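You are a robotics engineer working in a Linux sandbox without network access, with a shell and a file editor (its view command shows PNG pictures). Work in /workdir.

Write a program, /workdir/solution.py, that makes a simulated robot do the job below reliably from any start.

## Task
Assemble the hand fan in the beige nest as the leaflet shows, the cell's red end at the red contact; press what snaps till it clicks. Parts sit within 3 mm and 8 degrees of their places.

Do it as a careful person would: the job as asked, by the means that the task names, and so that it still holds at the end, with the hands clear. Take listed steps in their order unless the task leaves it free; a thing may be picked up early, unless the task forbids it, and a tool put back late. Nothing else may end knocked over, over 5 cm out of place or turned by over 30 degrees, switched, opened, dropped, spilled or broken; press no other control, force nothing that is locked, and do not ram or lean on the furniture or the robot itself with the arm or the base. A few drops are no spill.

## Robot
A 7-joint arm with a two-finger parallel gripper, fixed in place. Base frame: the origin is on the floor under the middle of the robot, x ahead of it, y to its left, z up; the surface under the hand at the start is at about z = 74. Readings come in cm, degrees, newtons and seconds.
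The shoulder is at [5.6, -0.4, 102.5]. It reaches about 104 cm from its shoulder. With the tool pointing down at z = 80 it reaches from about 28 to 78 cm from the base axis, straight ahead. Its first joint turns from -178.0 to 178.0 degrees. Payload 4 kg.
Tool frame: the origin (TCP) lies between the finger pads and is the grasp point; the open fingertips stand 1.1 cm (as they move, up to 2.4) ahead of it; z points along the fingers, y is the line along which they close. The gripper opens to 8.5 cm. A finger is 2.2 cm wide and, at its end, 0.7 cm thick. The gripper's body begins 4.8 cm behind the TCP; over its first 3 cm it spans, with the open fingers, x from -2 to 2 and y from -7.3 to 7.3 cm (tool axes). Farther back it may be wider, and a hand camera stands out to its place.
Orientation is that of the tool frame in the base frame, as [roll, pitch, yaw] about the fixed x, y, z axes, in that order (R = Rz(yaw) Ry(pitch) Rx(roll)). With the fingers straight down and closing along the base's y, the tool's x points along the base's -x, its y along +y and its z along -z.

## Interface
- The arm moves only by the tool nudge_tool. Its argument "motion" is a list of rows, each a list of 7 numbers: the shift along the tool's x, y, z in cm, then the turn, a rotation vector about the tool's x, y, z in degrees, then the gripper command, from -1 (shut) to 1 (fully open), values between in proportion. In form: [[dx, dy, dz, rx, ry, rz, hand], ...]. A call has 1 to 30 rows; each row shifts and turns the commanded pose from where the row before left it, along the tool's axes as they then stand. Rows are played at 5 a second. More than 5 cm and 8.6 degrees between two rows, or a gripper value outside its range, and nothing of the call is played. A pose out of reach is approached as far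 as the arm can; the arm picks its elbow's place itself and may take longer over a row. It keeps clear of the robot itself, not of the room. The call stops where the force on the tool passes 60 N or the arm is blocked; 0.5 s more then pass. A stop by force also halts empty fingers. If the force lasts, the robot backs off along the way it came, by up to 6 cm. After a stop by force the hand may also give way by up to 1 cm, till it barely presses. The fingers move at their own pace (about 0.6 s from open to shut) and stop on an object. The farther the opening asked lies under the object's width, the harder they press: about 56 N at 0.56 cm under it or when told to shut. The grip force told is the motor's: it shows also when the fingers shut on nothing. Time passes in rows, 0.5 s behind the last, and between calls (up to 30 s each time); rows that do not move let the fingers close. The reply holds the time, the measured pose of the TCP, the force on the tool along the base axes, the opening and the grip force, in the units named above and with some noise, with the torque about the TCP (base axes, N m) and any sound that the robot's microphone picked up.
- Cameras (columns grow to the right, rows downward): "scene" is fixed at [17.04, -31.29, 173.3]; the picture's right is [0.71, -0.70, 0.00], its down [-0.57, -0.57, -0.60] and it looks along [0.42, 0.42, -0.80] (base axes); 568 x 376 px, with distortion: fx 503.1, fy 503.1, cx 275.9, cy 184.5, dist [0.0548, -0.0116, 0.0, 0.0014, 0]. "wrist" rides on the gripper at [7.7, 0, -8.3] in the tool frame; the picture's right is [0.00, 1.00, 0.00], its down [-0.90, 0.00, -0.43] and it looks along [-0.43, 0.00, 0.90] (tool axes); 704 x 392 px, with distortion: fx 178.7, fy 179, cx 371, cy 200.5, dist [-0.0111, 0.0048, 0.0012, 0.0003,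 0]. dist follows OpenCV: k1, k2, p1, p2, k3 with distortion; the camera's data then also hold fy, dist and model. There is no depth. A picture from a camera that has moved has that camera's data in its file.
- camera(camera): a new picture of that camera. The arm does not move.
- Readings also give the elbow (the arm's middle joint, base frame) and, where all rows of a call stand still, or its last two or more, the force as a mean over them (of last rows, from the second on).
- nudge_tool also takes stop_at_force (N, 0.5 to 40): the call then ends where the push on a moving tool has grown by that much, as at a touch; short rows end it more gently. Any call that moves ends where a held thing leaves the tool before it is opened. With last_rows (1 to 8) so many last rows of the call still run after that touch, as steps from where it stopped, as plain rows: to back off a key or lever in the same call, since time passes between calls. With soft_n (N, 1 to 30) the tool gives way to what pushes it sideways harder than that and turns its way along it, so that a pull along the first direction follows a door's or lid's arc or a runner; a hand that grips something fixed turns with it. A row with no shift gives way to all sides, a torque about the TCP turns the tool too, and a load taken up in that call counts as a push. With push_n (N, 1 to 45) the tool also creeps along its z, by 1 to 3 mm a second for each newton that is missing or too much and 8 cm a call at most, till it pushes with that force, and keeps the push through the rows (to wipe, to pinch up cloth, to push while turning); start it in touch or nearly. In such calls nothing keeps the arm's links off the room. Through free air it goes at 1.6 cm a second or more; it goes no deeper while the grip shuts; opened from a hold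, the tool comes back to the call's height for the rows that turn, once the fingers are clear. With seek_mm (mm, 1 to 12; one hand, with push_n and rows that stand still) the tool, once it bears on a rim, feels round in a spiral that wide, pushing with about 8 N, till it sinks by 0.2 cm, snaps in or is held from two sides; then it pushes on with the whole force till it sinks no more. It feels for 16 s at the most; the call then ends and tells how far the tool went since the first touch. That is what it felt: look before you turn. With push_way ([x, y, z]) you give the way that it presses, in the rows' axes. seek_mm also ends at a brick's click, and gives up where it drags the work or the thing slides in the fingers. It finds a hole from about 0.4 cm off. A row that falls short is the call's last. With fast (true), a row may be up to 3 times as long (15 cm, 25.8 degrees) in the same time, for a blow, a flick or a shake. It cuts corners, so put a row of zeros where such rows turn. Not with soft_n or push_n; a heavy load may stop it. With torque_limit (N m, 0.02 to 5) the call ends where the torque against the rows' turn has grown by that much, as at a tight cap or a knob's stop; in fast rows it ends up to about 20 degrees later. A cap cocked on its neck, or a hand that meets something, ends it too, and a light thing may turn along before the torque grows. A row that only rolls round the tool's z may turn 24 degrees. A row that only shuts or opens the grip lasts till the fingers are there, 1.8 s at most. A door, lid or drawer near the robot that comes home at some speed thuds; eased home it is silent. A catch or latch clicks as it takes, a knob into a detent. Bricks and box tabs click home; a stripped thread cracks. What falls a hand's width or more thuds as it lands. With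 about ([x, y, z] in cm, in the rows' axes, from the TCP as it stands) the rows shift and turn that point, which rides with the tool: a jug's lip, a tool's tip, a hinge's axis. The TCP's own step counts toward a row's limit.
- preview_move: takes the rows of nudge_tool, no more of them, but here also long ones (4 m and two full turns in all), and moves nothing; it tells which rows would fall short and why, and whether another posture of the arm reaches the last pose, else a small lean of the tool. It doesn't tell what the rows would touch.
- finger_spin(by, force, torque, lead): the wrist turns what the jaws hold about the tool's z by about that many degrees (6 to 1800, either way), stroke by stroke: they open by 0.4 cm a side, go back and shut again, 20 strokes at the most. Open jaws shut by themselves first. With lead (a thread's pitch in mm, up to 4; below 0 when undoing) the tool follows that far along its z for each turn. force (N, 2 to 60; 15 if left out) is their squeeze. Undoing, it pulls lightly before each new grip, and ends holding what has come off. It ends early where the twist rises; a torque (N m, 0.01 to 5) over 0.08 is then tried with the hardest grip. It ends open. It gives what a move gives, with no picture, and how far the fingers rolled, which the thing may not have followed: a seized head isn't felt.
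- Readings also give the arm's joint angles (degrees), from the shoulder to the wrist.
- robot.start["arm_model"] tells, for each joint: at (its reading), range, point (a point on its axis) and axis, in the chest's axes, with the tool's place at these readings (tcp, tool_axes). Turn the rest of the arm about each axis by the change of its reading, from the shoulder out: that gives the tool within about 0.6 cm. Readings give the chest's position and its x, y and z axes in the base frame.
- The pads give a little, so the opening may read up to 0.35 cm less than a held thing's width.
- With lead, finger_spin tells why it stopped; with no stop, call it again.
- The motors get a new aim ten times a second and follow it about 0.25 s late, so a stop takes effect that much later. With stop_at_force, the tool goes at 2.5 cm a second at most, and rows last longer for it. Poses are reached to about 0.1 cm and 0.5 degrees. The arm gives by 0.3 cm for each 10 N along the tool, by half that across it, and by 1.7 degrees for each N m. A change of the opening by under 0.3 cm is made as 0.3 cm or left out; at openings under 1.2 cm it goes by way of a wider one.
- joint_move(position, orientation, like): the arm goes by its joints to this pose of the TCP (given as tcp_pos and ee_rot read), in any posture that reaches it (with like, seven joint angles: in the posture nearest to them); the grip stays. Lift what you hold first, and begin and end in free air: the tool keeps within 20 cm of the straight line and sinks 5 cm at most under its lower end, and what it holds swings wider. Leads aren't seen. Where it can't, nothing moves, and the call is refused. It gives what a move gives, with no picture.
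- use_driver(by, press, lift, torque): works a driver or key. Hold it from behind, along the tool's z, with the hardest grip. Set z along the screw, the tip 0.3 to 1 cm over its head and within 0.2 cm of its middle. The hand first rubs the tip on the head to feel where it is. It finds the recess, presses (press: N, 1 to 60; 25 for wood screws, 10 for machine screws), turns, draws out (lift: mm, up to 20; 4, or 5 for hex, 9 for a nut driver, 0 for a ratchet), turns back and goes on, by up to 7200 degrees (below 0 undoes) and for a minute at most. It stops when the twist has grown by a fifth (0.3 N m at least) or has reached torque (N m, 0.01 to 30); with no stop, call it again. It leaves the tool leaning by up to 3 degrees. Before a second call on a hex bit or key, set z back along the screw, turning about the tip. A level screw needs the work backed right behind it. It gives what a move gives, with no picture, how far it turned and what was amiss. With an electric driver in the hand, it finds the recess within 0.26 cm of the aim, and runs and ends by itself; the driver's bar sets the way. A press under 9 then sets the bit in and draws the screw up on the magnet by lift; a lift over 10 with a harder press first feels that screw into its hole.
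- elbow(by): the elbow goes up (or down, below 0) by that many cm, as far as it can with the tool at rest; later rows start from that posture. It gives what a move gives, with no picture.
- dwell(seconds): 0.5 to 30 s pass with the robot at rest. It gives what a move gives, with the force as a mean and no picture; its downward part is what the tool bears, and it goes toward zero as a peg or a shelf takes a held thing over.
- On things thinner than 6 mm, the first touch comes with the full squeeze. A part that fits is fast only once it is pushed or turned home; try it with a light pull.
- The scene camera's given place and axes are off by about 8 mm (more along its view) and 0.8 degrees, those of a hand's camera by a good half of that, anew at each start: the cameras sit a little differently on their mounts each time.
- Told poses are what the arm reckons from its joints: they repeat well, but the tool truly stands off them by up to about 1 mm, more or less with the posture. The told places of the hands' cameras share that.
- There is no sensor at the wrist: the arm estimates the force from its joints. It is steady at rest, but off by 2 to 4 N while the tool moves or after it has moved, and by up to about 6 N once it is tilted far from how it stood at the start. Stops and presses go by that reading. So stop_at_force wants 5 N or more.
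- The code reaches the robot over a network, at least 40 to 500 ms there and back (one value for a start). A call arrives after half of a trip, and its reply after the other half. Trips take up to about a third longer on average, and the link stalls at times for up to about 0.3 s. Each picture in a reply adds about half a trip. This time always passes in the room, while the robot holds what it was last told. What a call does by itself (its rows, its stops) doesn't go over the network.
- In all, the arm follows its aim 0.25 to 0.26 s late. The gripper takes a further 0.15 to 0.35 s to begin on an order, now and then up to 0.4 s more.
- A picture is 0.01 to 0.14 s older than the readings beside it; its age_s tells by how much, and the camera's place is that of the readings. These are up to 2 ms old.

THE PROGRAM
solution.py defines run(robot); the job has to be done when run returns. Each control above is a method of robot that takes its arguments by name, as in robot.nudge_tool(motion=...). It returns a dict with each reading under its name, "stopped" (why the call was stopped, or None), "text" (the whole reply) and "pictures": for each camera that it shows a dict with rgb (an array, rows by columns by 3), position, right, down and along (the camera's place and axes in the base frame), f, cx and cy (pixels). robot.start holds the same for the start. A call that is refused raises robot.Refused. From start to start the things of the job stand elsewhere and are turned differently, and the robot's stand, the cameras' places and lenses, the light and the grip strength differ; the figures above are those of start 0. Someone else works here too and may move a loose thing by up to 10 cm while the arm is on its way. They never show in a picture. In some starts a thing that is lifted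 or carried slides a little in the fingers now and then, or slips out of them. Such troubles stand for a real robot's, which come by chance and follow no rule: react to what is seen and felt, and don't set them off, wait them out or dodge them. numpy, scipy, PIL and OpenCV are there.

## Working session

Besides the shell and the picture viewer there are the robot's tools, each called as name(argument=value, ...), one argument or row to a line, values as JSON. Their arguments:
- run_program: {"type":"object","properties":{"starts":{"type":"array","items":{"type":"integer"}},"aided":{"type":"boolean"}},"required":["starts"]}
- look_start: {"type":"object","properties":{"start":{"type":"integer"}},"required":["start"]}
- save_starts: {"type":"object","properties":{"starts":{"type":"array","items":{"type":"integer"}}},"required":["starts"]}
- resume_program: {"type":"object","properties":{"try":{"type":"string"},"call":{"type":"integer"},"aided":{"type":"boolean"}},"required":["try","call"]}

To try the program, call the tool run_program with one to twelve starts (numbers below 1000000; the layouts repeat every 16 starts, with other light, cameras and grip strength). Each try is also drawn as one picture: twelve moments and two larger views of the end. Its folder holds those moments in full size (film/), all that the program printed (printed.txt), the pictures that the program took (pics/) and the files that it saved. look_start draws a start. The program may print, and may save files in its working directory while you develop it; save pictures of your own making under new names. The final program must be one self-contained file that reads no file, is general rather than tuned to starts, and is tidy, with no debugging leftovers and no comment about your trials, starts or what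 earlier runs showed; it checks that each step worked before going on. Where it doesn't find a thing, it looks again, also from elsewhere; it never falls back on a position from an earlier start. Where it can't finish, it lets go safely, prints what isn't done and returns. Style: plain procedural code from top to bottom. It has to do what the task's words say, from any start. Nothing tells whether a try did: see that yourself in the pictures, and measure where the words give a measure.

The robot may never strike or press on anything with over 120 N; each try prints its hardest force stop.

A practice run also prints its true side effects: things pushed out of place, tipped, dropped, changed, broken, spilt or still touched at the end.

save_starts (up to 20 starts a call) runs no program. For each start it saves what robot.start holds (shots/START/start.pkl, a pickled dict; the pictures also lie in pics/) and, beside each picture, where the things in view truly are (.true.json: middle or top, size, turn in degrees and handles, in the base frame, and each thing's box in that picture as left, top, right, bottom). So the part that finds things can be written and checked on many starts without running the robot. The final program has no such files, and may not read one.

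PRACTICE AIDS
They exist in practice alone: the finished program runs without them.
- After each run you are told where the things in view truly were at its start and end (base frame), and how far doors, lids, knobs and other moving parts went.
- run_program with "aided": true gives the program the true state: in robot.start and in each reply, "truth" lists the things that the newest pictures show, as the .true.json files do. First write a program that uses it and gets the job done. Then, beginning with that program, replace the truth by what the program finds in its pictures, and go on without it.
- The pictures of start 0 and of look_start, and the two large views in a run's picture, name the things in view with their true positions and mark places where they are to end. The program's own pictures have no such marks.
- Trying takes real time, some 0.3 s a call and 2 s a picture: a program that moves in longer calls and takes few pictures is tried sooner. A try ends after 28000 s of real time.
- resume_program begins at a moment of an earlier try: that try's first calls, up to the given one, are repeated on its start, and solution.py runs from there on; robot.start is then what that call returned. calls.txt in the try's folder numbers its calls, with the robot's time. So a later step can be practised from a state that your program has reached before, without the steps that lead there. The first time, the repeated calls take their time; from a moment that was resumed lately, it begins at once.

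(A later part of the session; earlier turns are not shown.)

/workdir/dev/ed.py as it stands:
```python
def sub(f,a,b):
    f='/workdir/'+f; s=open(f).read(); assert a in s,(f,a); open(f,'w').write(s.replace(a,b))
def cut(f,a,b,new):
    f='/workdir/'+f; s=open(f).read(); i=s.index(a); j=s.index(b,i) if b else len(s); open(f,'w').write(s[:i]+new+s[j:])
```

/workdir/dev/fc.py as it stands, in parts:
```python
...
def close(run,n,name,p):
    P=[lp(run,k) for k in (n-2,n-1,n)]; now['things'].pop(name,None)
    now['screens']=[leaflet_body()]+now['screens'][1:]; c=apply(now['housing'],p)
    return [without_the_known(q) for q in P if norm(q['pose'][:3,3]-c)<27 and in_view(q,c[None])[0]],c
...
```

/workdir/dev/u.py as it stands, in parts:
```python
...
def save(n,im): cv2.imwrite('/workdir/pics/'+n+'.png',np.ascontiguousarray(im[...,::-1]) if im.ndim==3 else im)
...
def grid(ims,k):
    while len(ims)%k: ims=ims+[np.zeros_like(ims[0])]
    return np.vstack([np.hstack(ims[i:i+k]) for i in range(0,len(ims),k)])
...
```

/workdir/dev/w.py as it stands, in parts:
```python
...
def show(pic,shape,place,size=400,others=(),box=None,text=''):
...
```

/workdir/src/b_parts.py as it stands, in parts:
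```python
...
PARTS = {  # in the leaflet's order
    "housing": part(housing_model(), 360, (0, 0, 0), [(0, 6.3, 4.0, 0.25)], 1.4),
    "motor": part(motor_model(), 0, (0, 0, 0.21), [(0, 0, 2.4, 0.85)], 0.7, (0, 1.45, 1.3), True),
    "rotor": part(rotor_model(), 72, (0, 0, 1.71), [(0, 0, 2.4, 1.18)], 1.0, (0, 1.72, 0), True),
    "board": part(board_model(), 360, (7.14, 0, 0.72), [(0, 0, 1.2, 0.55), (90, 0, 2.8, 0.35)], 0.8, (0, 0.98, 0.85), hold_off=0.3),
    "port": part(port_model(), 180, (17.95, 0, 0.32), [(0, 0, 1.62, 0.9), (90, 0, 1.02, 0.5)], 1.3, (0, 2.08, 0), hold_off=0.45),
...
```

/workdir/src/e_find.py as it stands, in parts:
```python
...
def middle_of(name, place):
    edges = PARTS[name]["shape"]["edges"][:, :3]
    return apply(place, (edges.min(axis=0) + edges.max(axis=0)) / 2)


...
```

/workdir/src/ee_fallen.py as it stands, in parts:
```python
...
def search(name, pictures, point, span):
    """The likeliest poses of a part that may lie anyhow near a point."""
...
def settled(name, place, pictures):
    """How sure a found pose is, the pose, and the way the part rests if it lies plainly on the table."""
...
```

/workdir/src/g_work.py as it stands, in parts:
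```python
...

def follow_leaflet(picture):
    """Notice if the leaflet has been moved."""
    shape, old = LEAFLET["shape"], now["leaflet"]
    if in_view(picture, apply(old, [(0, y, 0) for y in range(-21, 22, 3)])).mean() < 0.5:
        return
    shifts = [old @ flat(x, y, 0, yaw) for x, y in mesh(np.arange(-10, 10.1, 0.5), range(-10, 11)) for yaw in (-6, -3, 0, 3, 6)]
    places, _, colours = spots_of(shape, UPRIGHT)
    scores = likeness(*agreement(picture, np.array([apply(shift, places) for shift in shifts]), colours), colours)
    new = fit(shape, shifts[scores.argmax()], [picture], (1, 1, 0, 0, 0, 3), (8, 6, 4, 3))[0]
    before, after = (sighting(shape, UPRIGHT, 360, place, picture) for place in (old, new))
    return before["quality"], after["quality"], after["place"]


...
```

```bash
cd /workdir; python3 dev/s.py 024 -q 2>/dev/null | head -70; tail -40 runs/024_start57/log.txt | cut -c1-200
```

```text
024_start33 The fan is assembled. | takes {'housing': 3, 'board': 4, 'port': 4, 'red contact': 5, 'cell': 4, 'cover': 2, 'knob': 6}
  housing: [c38 p15] DROPPED housing
  housing: [c50 p21] look near housing 0.59 True at [-7. -7.5 1.2] tilt 2 TRUE d 0.4 tilt 13
  housing: [c57 p24] look near housing 0.58 True at [-6.9 -7.4 1. ] tilt 6 TRUE d 0.6 tilt 13
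  housing: [c63 p27] look near housing 0.61 True at [-6.9 -7.5 1.2] tilt 1 TRUE d 0.5 tilt 13
  housing: [c63 p27] rescue {'cost': 21.83, 'width': 3.99, 'opening': 5.19, 'left': 0.0, 'room': 0.29}
  housing: [c70 p29] laid [ 0.06 -0.01 0.45]
  housing: [c71 p29] laid [ 0.06 -0.07 0.46]
  motor: [c95 p36] held 0.66 [-0.135 -0.004] -0.0 err [0.18 0.01 1.32] TRUE [0.09 0.16] foot 1.3 yaw 99.0 tilt 0
  motor: [c106 p36] pressed -0.02 -0.14 26 [-1.4, -0.3, 27.9] True 0.0
  board: [c151 p46] DROPPED board
024_start54 The fan is assembled. | takes {'housing': 3, 'rotor': 3, 'board': 3, 'black contact': 3, 'red contact': 6, 'key': 6, 'knob': 6, 'grille': 4, 'cap': 2}
  housing: [c37 p15] DROPPED housing
  housing: [c50 p21] look near housing 0.59 True at [ 2.8 -4.1 2. ] tilt 9 TRUE d 0.1 tilt 9
  housing: [c56 p24] look near housing 0.49 True at [ 2.7 -4.2 1.5] tilt 10 TRUE d 0.5 tilt 9
  housing: [c62 p27] look near housing 0.59 True at [ 2.8 -4.1 2. ] tilt 9 TRUE d 0.1 tilt 9
  housing: [c68 p30] look near housing 0.58 True at [ 2.8 -4.1 1.9] tilt 9 TRUE d 0.2 tilt 9
  housing: [c68 p30] rescue {'cost': 16.95, 'width': 3.99, 'opening': 5.19, 'left': 0.0, 'room': 0.32}
  motor: [c101 p39] held 0.75 [-0.148 0.012] 0.0 err [0.11 0.01 1.3 ] TRUE [-0.05 -0.07] foot 1.3 yaw 93.0 tilt 0
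  rotor: [c122 p42] DROPPED rotor
  rotor: [c134 p48] look near rotor 0.94 True at [-10.1 7.2 0.2] tilt 11 TRUE d 0.3 tilt 11
  rotor: [c134 p48] rescue {'cost': 19.76, 'width': 2.37, 'opening': 3.57, 'left': 0.0, 'room': 2.0}
024_start56 FAILED red contact
Not fitted: red contact, cell, cover, key, knob, grille, cap | takes {'rotor': 2, 'board': 2, 'black contact': 6, 'red contact': 4}
  motor: [c54 p20] held 0.69 [-0.134 0.011] 0.0 err [0.19 0.03 1.26] TRUE [0.16 0.02] foot 1.2 yaw 19.0 tilt 0
  board: [c112 p30] DROPPED board
  board: [c124 p36] look near board 0.73 False at [ 12.6 -10.2 -0.2] tilt 0 TRUE d 0.1 tilt 0
  black contact: [c182 p48] DROPPED black contact
  black contact: [c194 p54] look near black contact 0.85 True at [18.4 12.2 -0.8] tilt 90 TRUE d 0.1 tilt 90
  black contact: [c194 p54] rescue {'cost': 164.48, 'width': 2.4, 'opening': 3.6, 'left': 90.0, 'room': 1.61}
  black contact: [c211 p61] look near black contact 0.67 True at [18.1 11.8 -0.1] tilt 179 TRUE d 0.1 tilt 180
  black contact: [c211 p61] rescue {'cost': 158.98, 'width': 0.71, 'opening': 1.91, 'left': 80.0, 'room': 0.32}
  black contact: [c234 p69] look near black contact 0.73 True at [25.6 2.5 0. ] tilt 90 TRUE d 0.1 tilt 90
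  black contact: [c234 p69] rescue {'cost': 44.12, 'width': 0.71, 'opening': 1.91, 'left': 10.0, 'room': 1.61}
024_start57 FAILED board
Not fitted: board, port, black contact, red contact, cell, cover, key, knob, grille, cap | takes {'motor': 3, 'rotor': 3, 'board': 24}
  motor: [c54 p19] gripped 1.79 0.0 0.0 [-0.006 -0.001] [0.082 0.04 3.134] [0. 0. 0.]
  motor: [c58 p20] seen motor (False, 0.41, ([55.141, 49.123, 75.15 ]), ([0., 0., 0.])) TRUE [54.6, 55.6] foot 74.0 yaw -2.0 tilt 0
  motor: [c70 p26] look near motor 0.63 False at [-37.8 0.8 -0. ] tilt 0 TRUE d 0.1 tilt 0
  motor: [c88 p31] held 0.69 [-0.142 -0.025] -0.0 err [0.16 0.02 1.36] TRUE [ 0.15 -0.19] foot 1.3 yaw 40.0 tilt 1
  rotor: [c110 p34] DROPPED rotor
  rotor: [c122 p40] look near rotor 0.77 True at [-4.2 9. 0.3] tilt 14 TRUE d 0.3 tilt 14
  rotor: [c122 p40] rescue {'cost': 20.17, 'width': 2.37, 'opening': 3.57, 'left': 0.0, 'room': 0.85}
  board: [c184 p56] look near board 0.76 False at [38.9 25.1 -0.2] tilt 0 TRUE d 0.1 tilt 0
  board: [c210 p65] look near board 0.77 False at [38.9 24.9 -0.2] tilt 0 TRUE d 0.2 tilt 0
  board: [c214 p66] gripped 0.77 24.7 0.43 [ 0.057 -0.095] [-0.246 -0.395 3.377] [ 0. 0. -0.3]
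024_start59 FAILED board
Not fitted: board, port, black contact, red contact, cell, cover, key, knob, grille, cap | takes {'housing': 3, 'motor': 4, 'rotor': 2, 'board': 2}
  housing: [c37 p15] DROPPED housing
  housing: [c49 p21] look near housing 0.63 True at [4.4 0.2 2.1] tilt 5 TRUE d 0.2 tilt 3
  housing: [c49 p21] rescue {'cost': 13.41, 'width': 3.99, 'opening': 5.19, 'left': 0.0, 'room': 0.73}
  housing: [c53 p22] gripped 4.06 24.5 0.61 [-0.239 0.058] [-5.603 -0.003 3.774] [-0. -0. 0.5]
  motor: [c90 p32] DROPPED motor
  motor: [c102 p38] look near motor 0.35 True at [1.8 1.8 0.8] tilt 141 TRUE d 15.4 tilt 93 (old)
  motor: [c108 p41] look near motor 0.42 True at [-0.5 -1.9 1.4] tilt 82 TRUE d 16.8 tilt 93
  motor: [c114 p44] look near motor 0.34 True at [-2.1 1.3 1.6] tilt 29 TRUE d 13.2 tilt 93 (old)
  motor: [c116 p45] look for motor None
  motor: [c118 p46] look for motor None
024_start60 The fan is assembled. | takes {'housing': 3, 'motor': 3, 'rotor': 3, 'board': 3, 'port': 2, 'black contact': 4, 'red contact': 4, 'cover': 3, 'key': 6, 'knob': 6, 'grille': 4}
  housing: [c36 p15] DROPPED housing
  housing: [c48 p21] look near housing 0.5 True at [-0.3 -4.6 2.3] tilt 7 TRUE d 0.2 tilt 8
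  housing: [c54 p24] look near housing 0.55 True at [-0.2 -4.6 2. ] tilt 7 TRUE d 0.6 tilt 8
  housing: [c60 p27] look near housing 0.49 True at [-11.7 -6.6 1. ] tilt 9 TRUE d 11.7 tilt 8
  housing: [c66 p30] look near housing 0.56 True at [-0.3 -4.6 2.2] tilt 6 TRUE d 0.4 tilt 8
  housing: [c66 p30] rescue {'cost': 12.65, 'width': 3.99, 'opening': 5.19, 'left': 0.0, 'room': 0.51}
  motor: [c97 p38] DROPPED motor
  motor: [c109 p44] look near motor 0.6 True at [6.1 4.7 1. ] tilt 4 TRUE d 0.2 tilt 0
  motor: [c109 p44] rescue {'cost': 8.68, 'width': 2.37, 'opening': 3.57, 'left': 0.0, 'room': 0.28}
  motor: [c126 p49] held 0.81 [-0.122 0.001] 0.0 err [0.18 0.01 1.27] TRUE [0.19 0.04] foot 1.3 yaw 45.0 tilt 0
[c326 p104] gripped 0.9 30.7 0.64 [-0.013 -0.08 ] [-0.078  0.143  3.216] [0.  0.  2.2]
[c340 p110] look near board 0.7 False at [38.8 24.1 -0.2] tilt 0 TRUE d 0.1 tilt 0
[c343 p110] take False 0.73 93.7 [11.975  0.774] miss 0.09
[c345 p111] gripped 0.67 0.1 0.8 [0.103 0.24 ] [ 0.692 -0.136  3.358] [0.  0.  0.5]
[c349 p112] seen board (True, 0.69, array([ 78.37 , -20.645,  74.927]), array([-0.079,  0.064,  0.   ])) TRUE [78.3, -20.8] foot 74.0 yaw 94.0 tilt 0
[c351 p112] take False 0.63 -85.67 [11.966  0.905] miss 0.03
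[c353 p113] gripped 0.58 0.1 0.65 [ 0.036 -0.049] [-0.504  0.339  3.356] [0.  0.  0.1]
[c367 p119] look near board 0.68 False at [38.7 23.8 -0.2] tilt 0 TRUE d 0.1 tilt 0
[c369 p119] take False 0.63 94.53 [11.962  0.949] miss 0.08
[c371 p120] gripped 0.45 20.9 0.4 [ 0.082 -0.098] [ 0.583 -0.518  3.331] [ 0.   0.  -1.7]
[c375 p121] seen board (True, 0.73, array([ 78.149, -20.706,  74.927]), array([-0.005, -0.03 ,  0.   ])) TRUE [78.1, -20.8] foot 74.0 yaw 90.0 tilt 0
[c377 p121] take False 0.3 -88.35 [11.995  0.345] miss 0.09
[c379 p122] gripped 0.61 0.1 0.72 [ 0.026 -0.004] [0.097 0.332 3.34 ] [0.  0.  0.9]
[c393 p128] look near board 0.7 False at [38.8 23.1 -0.2] tilt 0 TRUE d 0.2 tilt 0
[c395 p128] take False 0.42 91.41 [11.996  0.295] miss 0.07
[c397 p129] gripped 0.67 0.0 0.48 [ 0.105 -0.099] [ 0.102 -0.517  3.245] [0.  0.  0.3]
[c401 p130] seen board (True, 0.8, array([ 76.858, -20.741,  74.927]), array([-0.592,  0.028,  0.   ])) TRUE [76.8, -20.8] foot 74.0 yaw 91.0 tilt 0
[c403 p130] take False 0.3 -88.18 [11.994  0.381] miss 0.06
[c405 p131] gripped 0.9 30.3 0.74 [-0.002 -0.142] [-0.032  0.121  3.219] [0.  0.  1.1]
[c419 p137] look near board 0.68 False at [38.9 22.5 -0.2] tilt 0 TRUE d 0.1 tilt 0
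[c421 p137] take False 0.39 2.1 [56.962  2.089] miss 0.1
[c423 p138] gripped 2.37 0.0 0.49 [ 0.074 -0.002] [-0.794 -0.082  3.258] [0.  0.  2.8]
[c428 p139] seen board (True, 0.75, array([ 77.1  , -21.154,  74.927]), array([ 0.245, -0.342,  0.   ])) TRUE [77.0, -21.2] foot 74.0 yaw 95.0 tilt 0
[c430 p139] take False 0.34 5.48 [14.932  1.432] miss 0.05
[c432 p140] gripped 2.82 23.5 0.8 [0.047 0.108] [0.812 0.096 3.147] [ 0.   0.  -0.2]
[c432 p140] lay at [ 65.198 -17.09   74.   ] -16.0 [14.361 -4.17 ]
[c435 p141] laid [-0.06  0.01  0.05]
[c439 p142] seen board (True, 0.83, array([ 65.126, -17.053,  74.927]), array([-0.072,  0.036,  0.   ])) TRUE [65.0, -17.0] foot 74.0 yaw 73.0 tilt 0
[c441 p142] take True 2.12 73.46 [ 0. -0.] miss 0.04
[c443 p143] gripped 1.22 21.3 0.76 [0.102 0.098] [0.141 0.064 2.937] [ 0.   0.  -0.1]
[c444 p143] DROPPED board
[c456 p149] look near board 0.76 False at [14.5 10.  -0.2] tilt 0 TRUE d 0.1 tilt 0
[c458 p149] take True 0.47 -8.84 [-0. -0.] miss 0.09
[c460 p150] gripped 1.22 21.7 0.6 [0.039 0.132] [0.07  0.07  2.957] [ 0.  0. -0.]
[c462 p151]   held 0.64 [-0.081  0.017] 1.25 err [-0.07 -0.03  1.46] TRUE [-0.01 -0.12] foot 1.4 yaw -89.0 tilt 0
[c464 p151]     touch [-0.03  0.03  0.68] F [-0.9, 1.9, 0.6] w 1.22 stop
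[c465 p151]     !! nudged [-0.04  0.1   0.67] F [-3.1, 2.8, 10.1] w 1.22 
[c468 p152]   held 0.7 [-0.028 -0.01 ] 0.81 err [-0.11  0.01  1.35] TRUE [-0.11 -0.12] foot 1.3 yaw -90.0 tilt 0
[c470 p152]     touch [-0.01 -0.06  0.27] F [-2.4, 2.5, 1.6] w 1.22 
[c472 p152] FAILED board
```

```bash
cd /workdir && cat src/f_plan.py; cat dev/w.py dev/fallen.py dev/fr.py
```

```text
# ---------------------------------------------------------------- planning

def box_points(low, high, spacing):
    counts = np.ceil(np.subtract(high, low) / spacing).astype(int) + 1
    axes = [np.linspace(*axis) for axis in zip(low, high, counts)]
    return np.stack(np.meshgrid(*axes), axis=-1).reshape(-1, 3)


def hand_points(opening):
    """Points all over the fingertips, and over the rest of the hand with its camera and wrist."""
    half, tip = opening / 2, tip_length(opening)
    pad = np.vstack([box_points((-1.1, half, tip - 1.6), (1.1, half + 0.7, tip), (0.4, 0.18, 0.4)),
                     box_points((-0.7, half + 1.2, tip - 1.6), (0.7, half + 1.2, tip - 0.5), 0.4)])
    finger = np.vstack([box_points((-1.1, half, tip - 3.7), (1.1, half + 1.3, tip - 1.9), 0.8),
                        box_points((-1.4, half, -7.5), (1.4, half + 3.1, tip - 3.9), 1.2),
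                        box_points((-2, 0, -9.5), (2, max(6, half + 3.1), -5.5), 1.5)])
    wrist = [(*point, z) for z in range(-8, -36, -3) for point in ring(4 if z > -12 else 5, 12)]
    camera = box_points((4, -3, -11), (9.7, 3, -7.6), 1.5)
    return np.vstack([pad, pad * (1, -1, 1)]), np.vstack([finger, finger * (1, -1, 1), wrist, camera])


def obstacles(but=None, closely=False):
    """The bodies to keep clear of; what has been fitted counts as a whole, or closely, wall by wall."""
    fixed = now["screens"] + surroundings()["solids"] if closely else now["fixtures"] + now["built"]
    return fixed + [thing["bulk"] for name, thing in now["things"].items() if name != but]


def clearance(tool, opening, bodies):
    """The room between the hand and the things around it; the fingertips need less of it than the rest."""
    tips, rest = (apply(tool, points) for points in hand_points(opening))
    room = rest[:, 2].min() - TABLE - 0.4
    for planes in bodies:
        if distance(planes, tool[:3, 3]) < 30:
            room = min(room, distance(planes, tips).min(), distance(planes, rest).min() - 0.4)
    return room


def reachable(tool):
    """Whether the arm takes this pose with room to spare in its joints."""
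    wrist = tool[:3, 3] - 31 * tool[:3, 2] - SHOULDER
    if not 30 < norm(wrist) < 71.3 or norm(wrist[:2]) < 20:
        return False
    sag = np.arccos((31.43 ** 2 + norm(wrist) ** 2 - 42.08 ** 2) / (2 * 31.43 * norm(wrist)))
    slope = np.arcsin(wrist[2] / norm(wrist)) - sag
    forearm = np.cos(slope) * direction(heading(wrist)) + np.sin(slope) * UP
    twist = wrap(yaw_and_lean(tool)[0] - bearing(tool[:3, 3]))
    return forearm @ tool[:3, 2] > np.cos(np.radians(108)) and abs(twist) < 150


def raised(tool, height):
    return pose(height * UP) @ tool


def top_of_all(start, end, breadth):
    """The height of the tallest thing near the way between two points, the leaflet and the wall apart."""
    points = np.linspace(start, end, 30)
    return max([TABLE + 2.3] + [planes[-1, 3] for planes in obstacles()[len(now["screens"]):] if distance(planes[:-1], points).min() < breadth])


def lowest(tool):
    """The height of the lowest point of the hand and of what it holds."""
    points = list(hand_points(now["width"]))
    if now["held"]:
        points.append(apply(now["held"]["pose"], PARTS[now["held"]["name"]]["shape"]["edges"][:, :3]))
    return apply(tool, np.vstack(points))[:, 2].min()


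def unwind():
    """Take the arm by its joints to its plain posture, high above the table."""
    ahead = np.clip(bearing(now["tool"][:3, 3]), -20, 20)
    plain = hand(np.r_[(SHOULDER + 42 * direction(ahead))[:2], TABLE + 32], ahead)
    move(raised(now["tool"], 10), pose(plain[:3, 3] - now["tool"][:3, 3]) @ now["tool"])
    log("!! unwind", now["reply"]["joint angles"], now["tool"][:3, 3])
    if now["tool"][2, 3] > TABLE + 22:
        try:
            note(now["robot"].joint_move(position=plain[:3, 3].tolist(), orientation=[180, 0, float(ahead)],
                                         like=[float(ahead), 10, 0, 100, 0, 70, 0]))
        except now["robot"].Refused:
            raise_elbow()


def travel(target, again=False):
    """Go to a pose: up, across above everything on the way and round the leaflet, and down."""
    start = now["tool"]
    ends = [start, target]
    if norm(start[:2, 3] - target[:2, 3]) > 12:
        limit = now["leaflet"][0, 3] - 12 if "leaflet" in now else 100
        ends[1:1] = [pose((limit - end[0, 3], 0, 0)) @ end for end in ends if end[0, 3] > limit]
    held = now["held"]
    breadth = 4 + (norm(apply(held["pose"], PARTS[held["name"]]["shape"]["edges"][:, :3])).max() if held else 3)
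    level = max(top_of_all(a[:3, 3], b[:3, 3], breadth) for a, b in zip(ends, ends[1:])) + 1.2
    way = [raised(end, max(0, level - lowest(end))) for end in ends]
    arrived = move(*way, target)
    if not arrived and not now["reply"]["stopped"] and not again:
        unwind()
        return travel(target, again=True)
    if arrived and lowest(target) > TABLE + 2.5:
        raise_elbow()
    return arrived


def likeness_to_misses(tool):
    """How much a grasp is like those that have failed."""
    return sum(1 / (1 + (norm(turn_of(inverse(old) @ tool)) / 20) ** 2 + norm(old[:3, 3] - tool[:3, 3]) ** 2) for old in now["missed"])


def grasp_pose(frame, grip, yaw, pitch=0.0, roll=0.0, slide=0.0):
    """The tool's pose for a grip. Pitched, it takes the part with the lower corner of its pads."""
    _, x, width, height = grip
    ahead = direction(yaw)
    tool = hand((0, 0, 0), yaw, (pitch * ahead + roll * np.cross(UP, ahead))[:2])
    tip = tip_length(width)
    corners = apply(tool, [(a, b * (width / 2 + 0.7), tip) for a in (-1.1, 1.1) for b in (-1, 1)])
    corner = np.clip(abs(pitch) / 40, 0, 1)
    touch = apply(tool, (-0.8 * corner * np.sign(pitch), 0, tip - 0.3))
    point = apply(frame, (x, 0, 0)) + slide * ahead - touch
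    point[2] = frame[2, 3] + max(0.2 + 0.05 * bool(roll), height - 0.2 * corner - (width + 0.7) * np.sin(np.radians(abs(roll)))) - corners[:, 2].min()
    return pose(point) @ tool


def grips_of(name, rest):
    """The grips for a part as it lies, and whether it is round where they take it."""
    if standing(rest):
        return PARTS[name]["grips"], PARTS[name]["period"] in (0, 72)
    return [(0, 0, 2 * rest[2, 3], 0.2)], False


def plan_grasp(name, thing):
    """The best free way to take a part. It is "final" if the part can be fitted from that grip."""
    frame = thing["place"] @ inverse(thing["rest"])
    grips, is_round = grips_of(name, thing["rest"])
    ahead, choices = bearing(frame[:3, 3]), []
    for number, grip in enumerate(grips):
        for yaw in (ahead + np.arange(-135, 136, 15) if is_round else heading(frame[:3, 0]) + grip[0] + np.array([0, 180])):
            for pitch in (0, 8, -8, 15, -15, 22, -22, 30, 37, 44, 51, 57):
                for roll in (0, 6, -6, 12, -12):
                    for slide in (0, 0.5, -0.5, 0.9, -0.9, 1.3, -1.3):
                        final = not (number or pitch or roll) and abs(slide) < 0.6 and standing(thing["rest"])
                        cost = 30 * (not final) + abs(pitch) + 4 * abs(roll) + 40 * abs(slide) + 0.1 * abs(wrap(yaw - ahead))
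                        choices.append((cost, final, grip, yaw, pitch, roll, slide))
    bodies, best = obstacles(but=name), None
    for cost, final, grip, yaw, pitch, roll, slide in sorted(choices, key=lambda choice: choice[0]):
        if best and cost > best["cost"]:
            break
        tool = grasp_pose(frame, grip, yaw, pitch, roll, slide)
        if abs(slide) < 0.9 + 0.3 * np.ptp(apply(inverse(tool) @ thing["place"], PARTS[name]["shape"]["edges"][:, :3])[:, 0]) and reachable(tool) and reachable(raised(tool, 7)):
            for gap in (1.2, 0.6):
                room = clearance(tool, grip[2] + gap, bodies)
                total = cost + 10 * (gap < 1) + 300 * max(0, 0.3 - room) + 25 * likeness_to_misses(tool)
                if not best or total < best["cost"]:
                    best = {"cost": total, "tool": tool, "width": grip[2], "opening": grip[2] + gap, "final": final, "room": room}
                if room > 0.3:
                    break
    return best


def pinches(points, floors):
    """The ways that the pads can close along y on a part's outline, both given in the tool's axes.

    floors are up directions in which the fingertips have to stay above the part's lowest point.
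    Gives the cost, the place of the TCP and the width for each.
    """
    x, y, z = points.T
    for side in x.mean() + np.arange(-4, 4.1, 0.4):
        near, inner = np.abs(x - side) < 1.35, np.abs(x - side) < 0.85
        deepest = min((up @ (side + edge, 0, 0) - (points @ up).min() - 0.15 - 1.5 * abs(up[1])) / -up[2] for up in floors for edge in (-1.1, 1.1))
        for front in deepest - np.arange(0, 1.7, 0.2):
            between = y[near & (z < front + 0.25)]
            if not len(between) or not 0.6 < np.ptp(between) < 6.5 or abs(between.min() + between.max()) > 0.15:
                continue
            width = np.ptp(between)
            faces = [points[inner & (z < front - 0.1) & (sign * y > width / 2 - 0.1)] for sign in (-1, 1)]
            if all(len(face) > 2 for face in faces):
                depth = min(front - face[:, 2].min() for face in faces)
                spread = min(norm(np.ptp(face, axis=0)) for face in faces)
                cost = width + 4 * abs(side - x.mean()) + 60 * max(0, 0.45 - depth) + 15 * max(0, 0.9 - depth) + 30 * max(0, 1.2 - spread)
                yield cost, (side, 0, front - tip_length(width)), width


def plan_rescue(name, place):
    """The best way to take a part that lies askew, and how to set it down: in its plain way, or as near to that
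    as one move goes. A slim part that would topple from there is laid on its side, for a second move."""
    part, choices = PARTS[name], []
    wanted = 0 if standing(part["rests"][-1][0]) else 90
    downs = [hand((0, 0, 0), 0, (lean, 0)) for lean in sorted(range(-38, 61, 2), key=abs)]
    edges = part["shape"]["edges"][:, :3]
    for spin in range(0, 360, 15 if part["period"] < 180 else 90):
        topples = heading((edges[:, 2].max() / 2, np.abs(edges @ direction(spin)).max()))
        for angle in range(0, 360, 10):
            grip = flat(0, 0, 0, spin) @ pose(turn=(0, angle, 0))
            axes = (place @ grip)[:3, :3]
            if abs(axes[2, 1]) > 0.6 or axes[2, 2] > -0.46 or axes[2, 0] < -0.65:
                continue
            tilts = np.degrees(np.arccos(np.clip([down[2, :3] @ grip[2, :3] for down in downs], -1, 1)))
            on_its_side = wanted or topples < min(40, 2 * tilts.min())
            index = np.argmin(np.round(np.abs(tilts - 90) if on_its_side else tilts))
            down, left = downs[index], abs(tilts[index] - wanted)
            points = apply(inverse(grip), outline_of(part["shape"], -100 * grip[:3, 2])[:, :3])
            rest = down @ inverse(grip)
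            rest = pose(-apply(down, points).min(axis=0) * UP - apply(down, points).mean(axis=0) * (1, 1, 0)) @ rest
            cost = 1.5 * left + 20 * (left > 5) + 15 * (2 + axes[2, 2] + down[2, 2]) + 30 * abs(axes[2, 1])
            choices += [(cost + more, place @ grip @ pose(point), width, rest, left) for more, point, width in pinches(points, (axes[2], down[2, :3]))]
    bodies, best = obstacles(but=name, closely=True), None
    for cost, tool, width, rest, left in sorted(choices, key=lambda choice: choice[0]):
        if best and cost > best["cost"]:
            break
        cost += 40 * likeness_to_misses(tool)
        if (not best or cost < best["cost"]) and reachable(tool) and reachable(raised(tool, 6)) and clearance(tool, width, bodies) > 0:
            for gap in (1.2, 0.7, 0.45):
                room = clearance(tool, width + gap, bodies)
                total = cost + 25 * (1.2 - gap) + 100 * max(0, 0.3 - room)
                if room > 0.03 and (not best or total < best["cost"]):
                    best = {"cost": total, "tool": tool, "width": width, "opening": width + gap, "rest": rest, "left": left, "room": room}
    return best


def plan_drag(name, place):
    """Where the shut fingertips can bear on a hemmed-in part, and the shift that takes it farthest from the walls round it."""
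    points = apply(place, PARTS[name]["shape"]["edges"][:, :3])
    top, bottom = points[points[:, 2] > points[:, 2].max() - 0.2].mean(axis=0), points[:, 2].min()
    sides = points[points[:, 2] > bottom + 0.3]
    bodies = obstacles(but=name, closely=True)
    walls = [planes for planes in bodies if planes[planes[:, 2] > 0.99, 3].min(initial=300) > bottom + 0.4]
    shifts = []
    for angle in range(0, 360, 15):
        for length in (1, 2, 3):
            room = min(distance(planes, sides + length * direction(angle)).min() for planes in walls)
            if room < -0.15:
                break
            shifts.append((room, length * direction(angle)))
    tools = [hand((0, 0, 0), bearing(top) + turn, lean * direction(bearing(top))[:2])
             for lean in (0, 15, 30) for turn in sorted(range(-90, 91, 15), key=abs)]
    for _, shift in sorted(shifts, key=lambda entry: -entry[0])[:4]:
        for tool in tools:
            tool = pose(top + 0.3 * unit(shift) - apply(tool, (0, 0, tip_length(0)))) @ tool
            if reachable(tool) and min(clearance(end, 0, bodies) for end in (tool, pose(shift) @ tool)) > 0.05:
                return tool, shift
    return None


"""offline helpers on top of src"""
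import sys,os,glob,pickle,time; sys.path.insert(0,'/workdir/dev')
from u import save,grid,NAMES
for _f in sorted(glob.glob('/workdir/src/*.py')): exec(compile(open(_f).read(),_f,'exec'))
np.set_printoptions(precision=3,suppress=True,linewidth=170)
def lp(run,n,state=True):
    q=pickle.load(open(glob.glob(f'/workdir/runs/{run}/p{n:03d}.pkl')[0],'rb'))
    if state: now.clear(); now.update(q['now'])
    q['image']=cv2.GaussianBlur(q['rgb'].astype(np.float32),(0,0),0.6)
    return place_picture(q)
def masked(p):
    im=p['rgb'].copy(); c=cv2.findContours(p['clear'],cv2.RETR_LIST,1)[0]; cv2.drawContours(im,c,-1,(0,255,0),1); return im
def survey_set(s):
    x=pickle.load(open('/workdir/dev/cals.pkl','rb'))[s]; P=[lp(f'01?_start{s}',n) for n in range(1,13)]
    now['correction']=pose(x[:3],x[3:6]); return [place_picture(p) for p in P],flat(x[6],x[7],74,x[8]),P[-1]['truth']
def crop(p,c=(371,215),w=150,k=3):
    im=p['rgb'][max(0,c[1]-w*2//3):c[1]+w*2//3,c[0]-w:c[0]+w]; im=cv2.resize(im,None,fx=k,fy=k,interpolation=cv2.INTER_CUBIC); cv2.putText(im,f"p{p['n']} c{p['call']}",(5,20),0,.6,(255,255,0),2); return im
def sheet(run,ns,cols=4,**k): save('t',grid([crop(lp(run,n),**k) for n in ns],cols))
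def show(pic,shape,place,size=400,others=(),box=None,text=''):
    pts,px,nm=visible_edges(shape,place,pic,others)
    if len(px)==0: return np.zeros((size,size,3),np.uint8)
    lo,hi=px.min(0),px.max(0); c=(lo+hi)/2; w=(hi-lo).max()*1.2+10
    if box is not None: c=project(pic,apply(place,box[0])); w=box[1]
    k=size/w; M=np.array([[k,0,size/2-k*c[0]],[0,k,size/2-k*c[1]]])
    im=cv2.warpAffine(np.ascontiguousarray(pic['rgb']),M,(size,size),flags=cv2.INTER_CUBIC); im=(255*(im/255)**.75).astype(np.uint8)
    off,st=find_edges(pic,px,nm,1.2)
    for p,o,s in zip(px,off,st):
        q=M@[*p,1]; cv2.circle(im,(int(round(q[0]*16)),int(round(q[1]*16))),18,(0,255,0) if abs(o)<0.8 and s>6 else (255,0,0),-1,cv2.LINE_AA,4)
    cv2.putText(im,f"p{pic.get('n')} {text}",(4,16),0,.5,(255,255,0),1); return im
exec(open('/workdir/dev/w.py').read())
import re
TN = {"housing": "fan housing", "board": "circuit board", "cell": "battery cell", "port": "charging port", "motor": "fan motor", "rotor": "small rotor", "grille": "front grille", "cap": "centre cap", "cover": "long cover", "knob": "speed knob", "key": "power key", "red contact": "red contact", "black contact": "black contact"}
def cases(pat='018_*'):
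    for d in sorted(glob.glob('/workdir/runs/'+pat)):
        for l in open(d+'/log.txt'):
            m=re.match(r'\[c\d+ p(\d+)\] FALLEN ([a-z ]+) \[',l)
            if m: yield d.split('/')[-1],int(m[1]),m[2]
"""features of cached findings"""
__name__='x'; exec(open('/workdir/dev/fc.py').read())
R=sum([pickle.load(open(f'/workdir/dev/fc{k}.pkl','rb')) for k in (0,1)],[]); out=[]
for run,n,name,p,true,tilt,f in sorted(R,key=lambda r:(r[4],r[2])):
    C,c=close(run,n,name,p); sh=PARTS[name]['shape']; solids=surroundings()['solids']
    q,pl,rest=settled(name,f,C); t=C[-1]['truth'][TN[name]]; true=norm(middle_of(name,pl)-t['centre'])<1
    on=-7<p[0]<21 and abs(p[1])<6.8
    vis=sum(len(visible_edges(sh,pl,k,[(solids,UPRIGHT)])[0]) for k in C)/max(1,sum(len(visible_edges(sh,pl,k)[0]) for k in C))
    pts=apply(pl,sh['edges'][:,:3]); inner=(pts+pts.mean(0))/2; D=np.min([distance(s,inner) for s in solids],axis=0)
    spots=joined([(sh,pl)])['spots']; V={}
    for k in C:
        eye=k['pose'][:3,3]; s=spots[(np.sum(spots[:,3:6]*unit(eye-spots[:,:3]),axis=1)>.3)&(spots[:,5]>.3)]; v,se=agreement(k,s[:,:3],s[:,6].astype(int))
        for a,b in zip(v[se],s[se,6]): V.setdefault(list(COLOURS)[int(b)][:3],[]).append(a)
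    mt=np.degrees(np.arccos(np.clip(pl[2,2],-1,1)))
    out.append((true,name,on,q,rest is not None,mt,t['tilt']))
    if (on and name!='housing') or not true or q<0.55: print('T' if true else 'F',run[:3],run[-2:],n,name[:5],'*'*on,f'q{q:.2f} vis{vis:.2f} in{np.mean(D<0):.2f}',' '.join(f'{a}{np.mean(b):.2f}' for a,b in V.items()))
for name in PARTS: print(name[:5],*[f"{q*100:.0f}:{mt:.0f}{'r'*r}/{tt}" for tr,k,on,q,r,mt,tt in out if tr and k==name])
```

```bash
cd /workdir && python3 - <<'E'
exec(open('dev/ed.py').read())
s=open('src/g_work.py').read()
a=s.index('def follow_leaflet'); b=s.index('def survey')
open('src/g_work.py','w').write(s[:a]+s[b:])
E
cat > dev/t1.py <<'E'
__name__='x'; exec(open('/workdir/dev/fc.py').read())
C,c=close('024_start59',121,'board',(24.1,10.8,-.2))
print(len(C),c,C[-1]['truth']['circuit board'])
f=search('board',C,c,3)
sh=PARTS['board']['shape']; ims=[]
for pl in f[:1]:
    q,pl,rest=settled('board',pl,C); print(q,middle_of('board',pl),np.degrees(np.arccos(pl[2,2])))
    ims+=[show(p,sh,pl,400) for p in C]
    ims+=[show(p,{**sh,'edges':sh['edges'][::400]},pl,400,box=((0,0,.5),70)) for p in C]
save('t',grid(ims,3))
E
python3 dev/t1.py; grep -n "board" runs/024_start59/log.txt | cut -c1-170 | head -40; grep -n "COLOURS" -A22 src/a_geom.py | head -40
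```

```text
3 [69.693 -1.19  74.97 ] {'name': 'circuit board', 'centre': [70.5, -1.0, 74.7], 'size': [3.2, 2.9, 1.8], 'yaw': -65.0, 'tilt': 130, 'foot_top_z': [73.0, 76.3], 'call': 316}
0.35110216333101063 [70.494 -1.308 75.25 ] 110.94417296980349
2:[c28 p13] survey True [0.6837829997098926, 0.3801796580701246] [ 76.001 -23.391  44.499] [58.891 16.001 74.   ] -89.9 {'cell': 0.93, 'cap': 0.73, 'black contact': 0.69,
81:[c297 p113] ===== board
82:[c299 p114] seen board (True, 0.85, array([ 70.071, -11.458,  74.928]), array([0.13 , 0.025, 0.   ])) TRUE [70.0, -11.5] foot 74.0 yaw -177.0 tilt 0
85:[c304 p115] DROPPED board
86:[c316 p121] look near board 0.44 True at [24.1 10.8 -0.2] tilt 162 TRUE d 0.8 tilt 130
87:[c322 p124] look near board 0.31 True at [1.4 0.  1.7] tilt 90 TRUE d 25.4 tilt 130
88:[c328 p127] look near board 0.28 True at [1.1 0.1 1.6] tilt 89 TRUE d 25.7 tilt 130
89:[c330 p128] look for board None
90:[c332 p129] look for board None
91:[c334 p130] look for board None
92:[c336 p131] look for board None
93:[c338 p132] look for board None
94:[c340 p133] look for board None
95:[c342 p134] look for board None
96:[c344 p135] look for board None
97:[c346 p136] look for board None
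98:[c348 p137] look for board None
99:[c350 p138] look for board None
100:[c352 p139] look for board None
101:[c364 p145] look near board 0.41 True at [24.1 10.8 -0.2] tilt 162 TRUE d 0.9 tilt 130
102:[c370 p148] look near board 0.25 True at [2.1 0.7 1.7] tilt 101 TRUE d 24.5 tilt 130
103:[c376 p151] look near board 0.29 True at [ 2.8 -2.7  1.4] tilt 105 TRUE d 25.6 tilt 130
104:[c382 p154] look near board 0.27 True at [-2.2  2.1  1.8] tilt 87 TRUE d 27.9 tilt 130
105:[c394 p160] look near board 0.37 True at [24.3 10.7 -0.1] tilt 163 TRUE d 1.0 tilt 130
106:[c407 p166] look near board 0.34 True at [-3.  -2.8  1.5] tilt 102 TRUE d 30.6 tilt 130
107:[c413 p169] look near board 0.27 True at [ 0.6 -3.5  1.2] tilt 106 TRUE d 27.9 tilt 130
108:[c431 p178] look near board 0.3 True at [-2.9 -0.8  1.6] tilt 107 TRUE d 29.6 tilt 130
109:[c437 p181] look near board 0.27 True at [-2.4 -1.   2.4] tilt 104 TRUE d 29.3 tilt 130
110:[c443 p184] look near board 0.28 True at [-2.6 -1.7  1.7] tilt 73 TRUE d 29.7 tilt 130
111:[c450 p187] look near board 0.22 True at [ 2.2 -2.3  2.3] tilt 75 TRUE d 25.9 tilt 130
112:[c469 p196] look near board 0.24 True at [-2.2  1.8  1.5] tilt 89 TRUE d 28.0 tilt 130
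113:[c475 p199] look near board 0.23 True at [-4.1 -2.4  3.7] tilt 95 TRUE d 31.6 tilt 130
116:[c508 p214] look near board 0.37 True at [24.3 10.8  0.1] tilt 166 TRUE d 1.1 tilt 130
117:[c510 p215] look for board None
118:[c512 p216] look for board None
119:[c514 p217] look for board None
120:[c516 p218] look for board None
121:[c518 p219] look for board None
122:[c520 p220] look for board None
123:[c522 p221] look for board None
21:COLOURS = {"table": (0.02, -0.01, -0.1, 0.04, 0.04, 0.25), "beige": (0.27, -0.33, 0.4, 0.06, 0.12, 0.25),
22-           "lilac": (0.31, 0.02, 0.3, 0.06, 0.07, 0.35), "steel": (0.24, -0.22, 0.4, 0.05, 0.05, 0.25),
23-           "brass": (0.35, -0.55, 0.2, 0.06, 0.15, 0.35), "white": (0.23, -0.21, 0.5, 0.04, 0.04, 0.18),
24-           "black": (0.18, -0.19, -0.6, 0.06, 0.07, 0.22), "board": (-0.15, -0.39, -0.35, 0.15, 0.09, 0.25),
25-           "slot": (0.2, -0.18, -0.3, 0.05, 0.06, 0.22), "red": (1.07, -0.25, -0.15, 0.18, 0.1, 0.3),
26-           "hole": (0.15, 0.03, -0.9, 0.12, 0.12, 0.3), "green": (-0.28, -0.88, 0, 0.1, 0.12, 0.3),
27-           "orange": (0.64, -0.63, 0.1, 0.1, 0.15, 0.33), "underside": (-0.7, -0.75, -0.5, 0.2, 0.15, 0.3),
28-           "paper": (0.23, -0.25, 0.3, 0.05, 0.06, 0.25), "metal": (0.2, -0.2, 0.15, 0.06, 0.06, 0.4)}
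29-
30-now = {}  # the robot, its newest readings and what is known of the things
31-
32-
33-# ---------------------------------------------------------------- poses
34-
35-def pose(shift=(0, 0, 0), turn=(0, 0, 0)):
36-    """A 4 x 4 pose from a shift and a rotation vector."""
37-    matrix = np.eye(4)
38-    matrix[:3, :3] = Rotation.from_rotvec(np.array(turn, float), degrees=True).as_matrix()
39-    matrix[:3, 3] = shift
40-    return matrix
41-
42-
43-def flat(x, y, z, yaw=0.0):
```

View /workdir/pics/t.png

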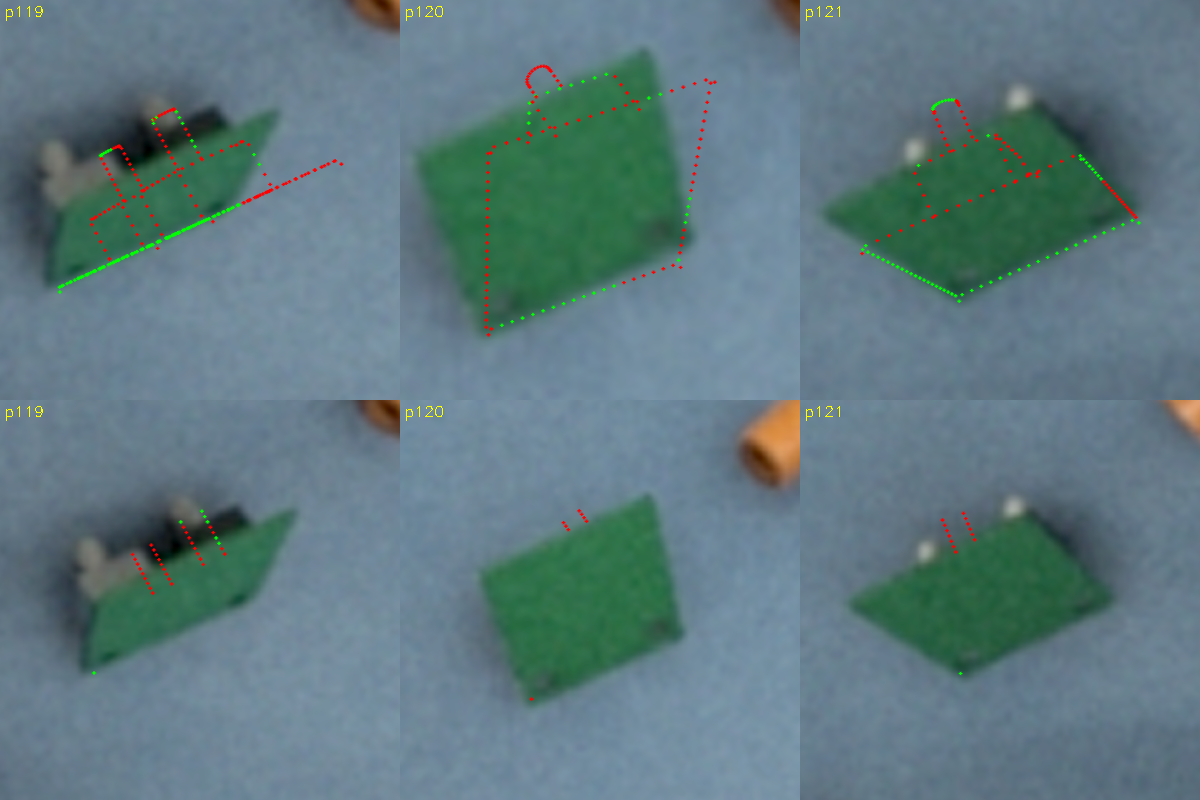

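```bash
cd /workdir && sed -n 43,190p src/a_geom.py
```

```text
def flat(x, y, z, yaw=0.0):
    return pose((x, y, z), (0, 0, yaw))


def inverse(matrix):
    return np.linalg.inv(matrix)


def apply(matrix, points):
    return np.asarray(points, float) @ matrix[:3, :3].T + matrix[:3, 3]


def standing(place):
    return place[2, 2] > 0.7


def turn_of(matrix):
    return Rotation.from_matrix(matrix[:3, :3]).as_rotvec(degrees=True)


def heading(vector):
    return np.degrees(np.arctan2(vector[1], vector[0]))


def direction(angle):
    return np.array([np.cos(np.radians(angle)), np.sin(np.radians(angle)), 0.0])


def wrap(angle, period=360):
    return (angle + period / 2) % period - period / 2


def norm(vector):
    return np.linalg.norm(vector, axis=-1)


def unit(vector):
    return vector / np.maximum(norm(vector), 1e-9)[..., None]


# ---------------------------------------------------------------- edge models

def circle(radius, x=0.0, y=0.0):
    angles = np.linspace(0, 2 * np.pi, 48 if radius > 3 else 24, endpoint=False)
    return np.c_[x + radius * np.cos(angles), y + radius * np.sin(angles)]


def rectangle(length, width, x=0.0, y=0.0, corner=0.0):
    points = []
    for quarter, (i, j) in enumerate(((1, 1), (-1, 1), (-1, -1), (1, -1))):
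        middle = np.array([x + i * (length / 2 - corner), y + j * (width / 2 - corner)])
        for angle in ((0, 30, 60, 90) if corner else (0,)):
            points.append(middle + corner * direction(90 * quarter + angle)[:2])
    return np.array(points)


def line(start, end, spacing=0.15):
    start, end = np.array(start, float), np.array(end, float)
    count = max(1, int(round(norm(end - start) / spacing + 0.013)))
    points = start + np.outer((np.arange(count) + 0.5) / count, end - start)
    return [("edge", np.c_[points, np.tile(unit(end - start), (count, 1))])]


def loop(outline, z, spacing=0.15):
    items = []
    for start, end in zip(outline, np.roll(outline, -1, axis=0)):
        items += line((*start, z), (*end, z), spacing)
    return items


def solid(outline, bottom, top):
    """A convex upright body that hides what lies behind it, as rows of planes."""
    along = unit(np.roll(outline, -1, axis=0) - outline)
    normals = np.c_[along[:, 1], -along[:, 0], np.zeros(len(outline))]
    sides = np.c_[normals, np.sum(normals[:, :2] * outline, axis=1)]
    return [("solid", np.vstack([sides, [0, 0, 1, top], [0, 0, -1, -bottom]]))]


def block(outline, bottom, top, foot=True):
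    items = solid(outline, bottom, top) + loop(outline, top)
    for corner in outline:
        items += line((*corner, bottom), (*corner, top))
    return items + (loop(outline, bottom) if foot else [])


def cylinder(radius, bottom, top, x=0.0, y=0.0, foot=True):
    outline = circle(radius, x, y)
    items = solid(outline, bottom, top) + loop(outline, top) + [("flank", (x, y, radius, bottom, top))]
    return items + (loop(outline, bottom) if foot else [])


def wall(outline, thickness, bottom, top):
    """A thin upright wall just inside an outline."""
    items = []
    for start, end in zip(outline, np.roll(outline, -1, axis=0)):
        inward = thickness * np.array([start[1] - end[1], end[0] - start[0]]) / norm(end - start)
        items += solid(np.array([start, end, end + inward, start + inward]), bottom, top)
    return items


def model(items):
    return {"edges": np.vstack([data for kind, data in items if kind == "edge"]),
            "flanks": [(np.eye(4), *data) for kind, data in items if kind == "flank"],
            "solids": [data for kind, data in items if kind == "solid"],
            "spots": np.array([data for kind, data in items if kind == "spot"]).reshape(-1, 7)}


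def joined(pieces):
    """One model from several, each at its place."""
    whole = {"edges": np.zeros((0, 6)), "flanks": [], "solids": [], "spots": np.zeros((0, 7))}
    for shape, place in pieces:
        for kind in ("edges", "spots"):
            rows = shape[kind]
            whole[kind] = np.vstack([whole[kind], np.c_[apply(place, rows[:, :3]), rows[:, 3:6] @ place[:3, :3].T, rows[:, 6:]]])
        whole["flanks"] += [(place @ flank[0], *flank[1:]) for flank in shape["flanks"]]
        for planes in shape["solids"]:
            normals = planes[:, :3] @ place[:3, :3].T
            whole["solids"].append(np.c_[normals, planes[:, 3] + normals @ place[:3, 3]])
    return whole


def hidden(solids, eye, points):
    """Which points one of the solids hides from the eye."""
    covered = np.zeros(len(points), bool)
    for planes in solids:
        room = planes[:, 3] - 0.012 - planes[:, :3] @ eye
        pace = (points - eye) @ planes[:, :3].T
        with np.errstate(divide="ignore", invalid="ignore"):
            reach = room / pace
        enter = np.where(pace < 0, reach, 0).max(axis=1)
        leave = np.where(pace >= 0, reach, 1).min(axis=1)
        covered |= enter < np.minimum(leave, 1)
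    return covered


def outline_of(shape, eye):
    """All edge samples of a model, with the flanks of its cylinders as the eye sees them."""
    edges = [shape["edges"]]
    for place, x, y, radius, bottom, top in shape["flanks"]:
        towards = apply(inverse(place), eye)[:2] - (x, y)
        if norm(towards) > 1.5 * radius:
            spread = np.degrees(np.arccos(radius / norm(towards)))
            for side in (-1, 1):
                foot = (x, y, 0) + radius * direction(heading(towards) + side * spread)
                edges.append(line(apply(place, foot + bottom * UP), apply(place, foot + top * UP), 0.1)[0][1])
    return np.vstack(edges)
```

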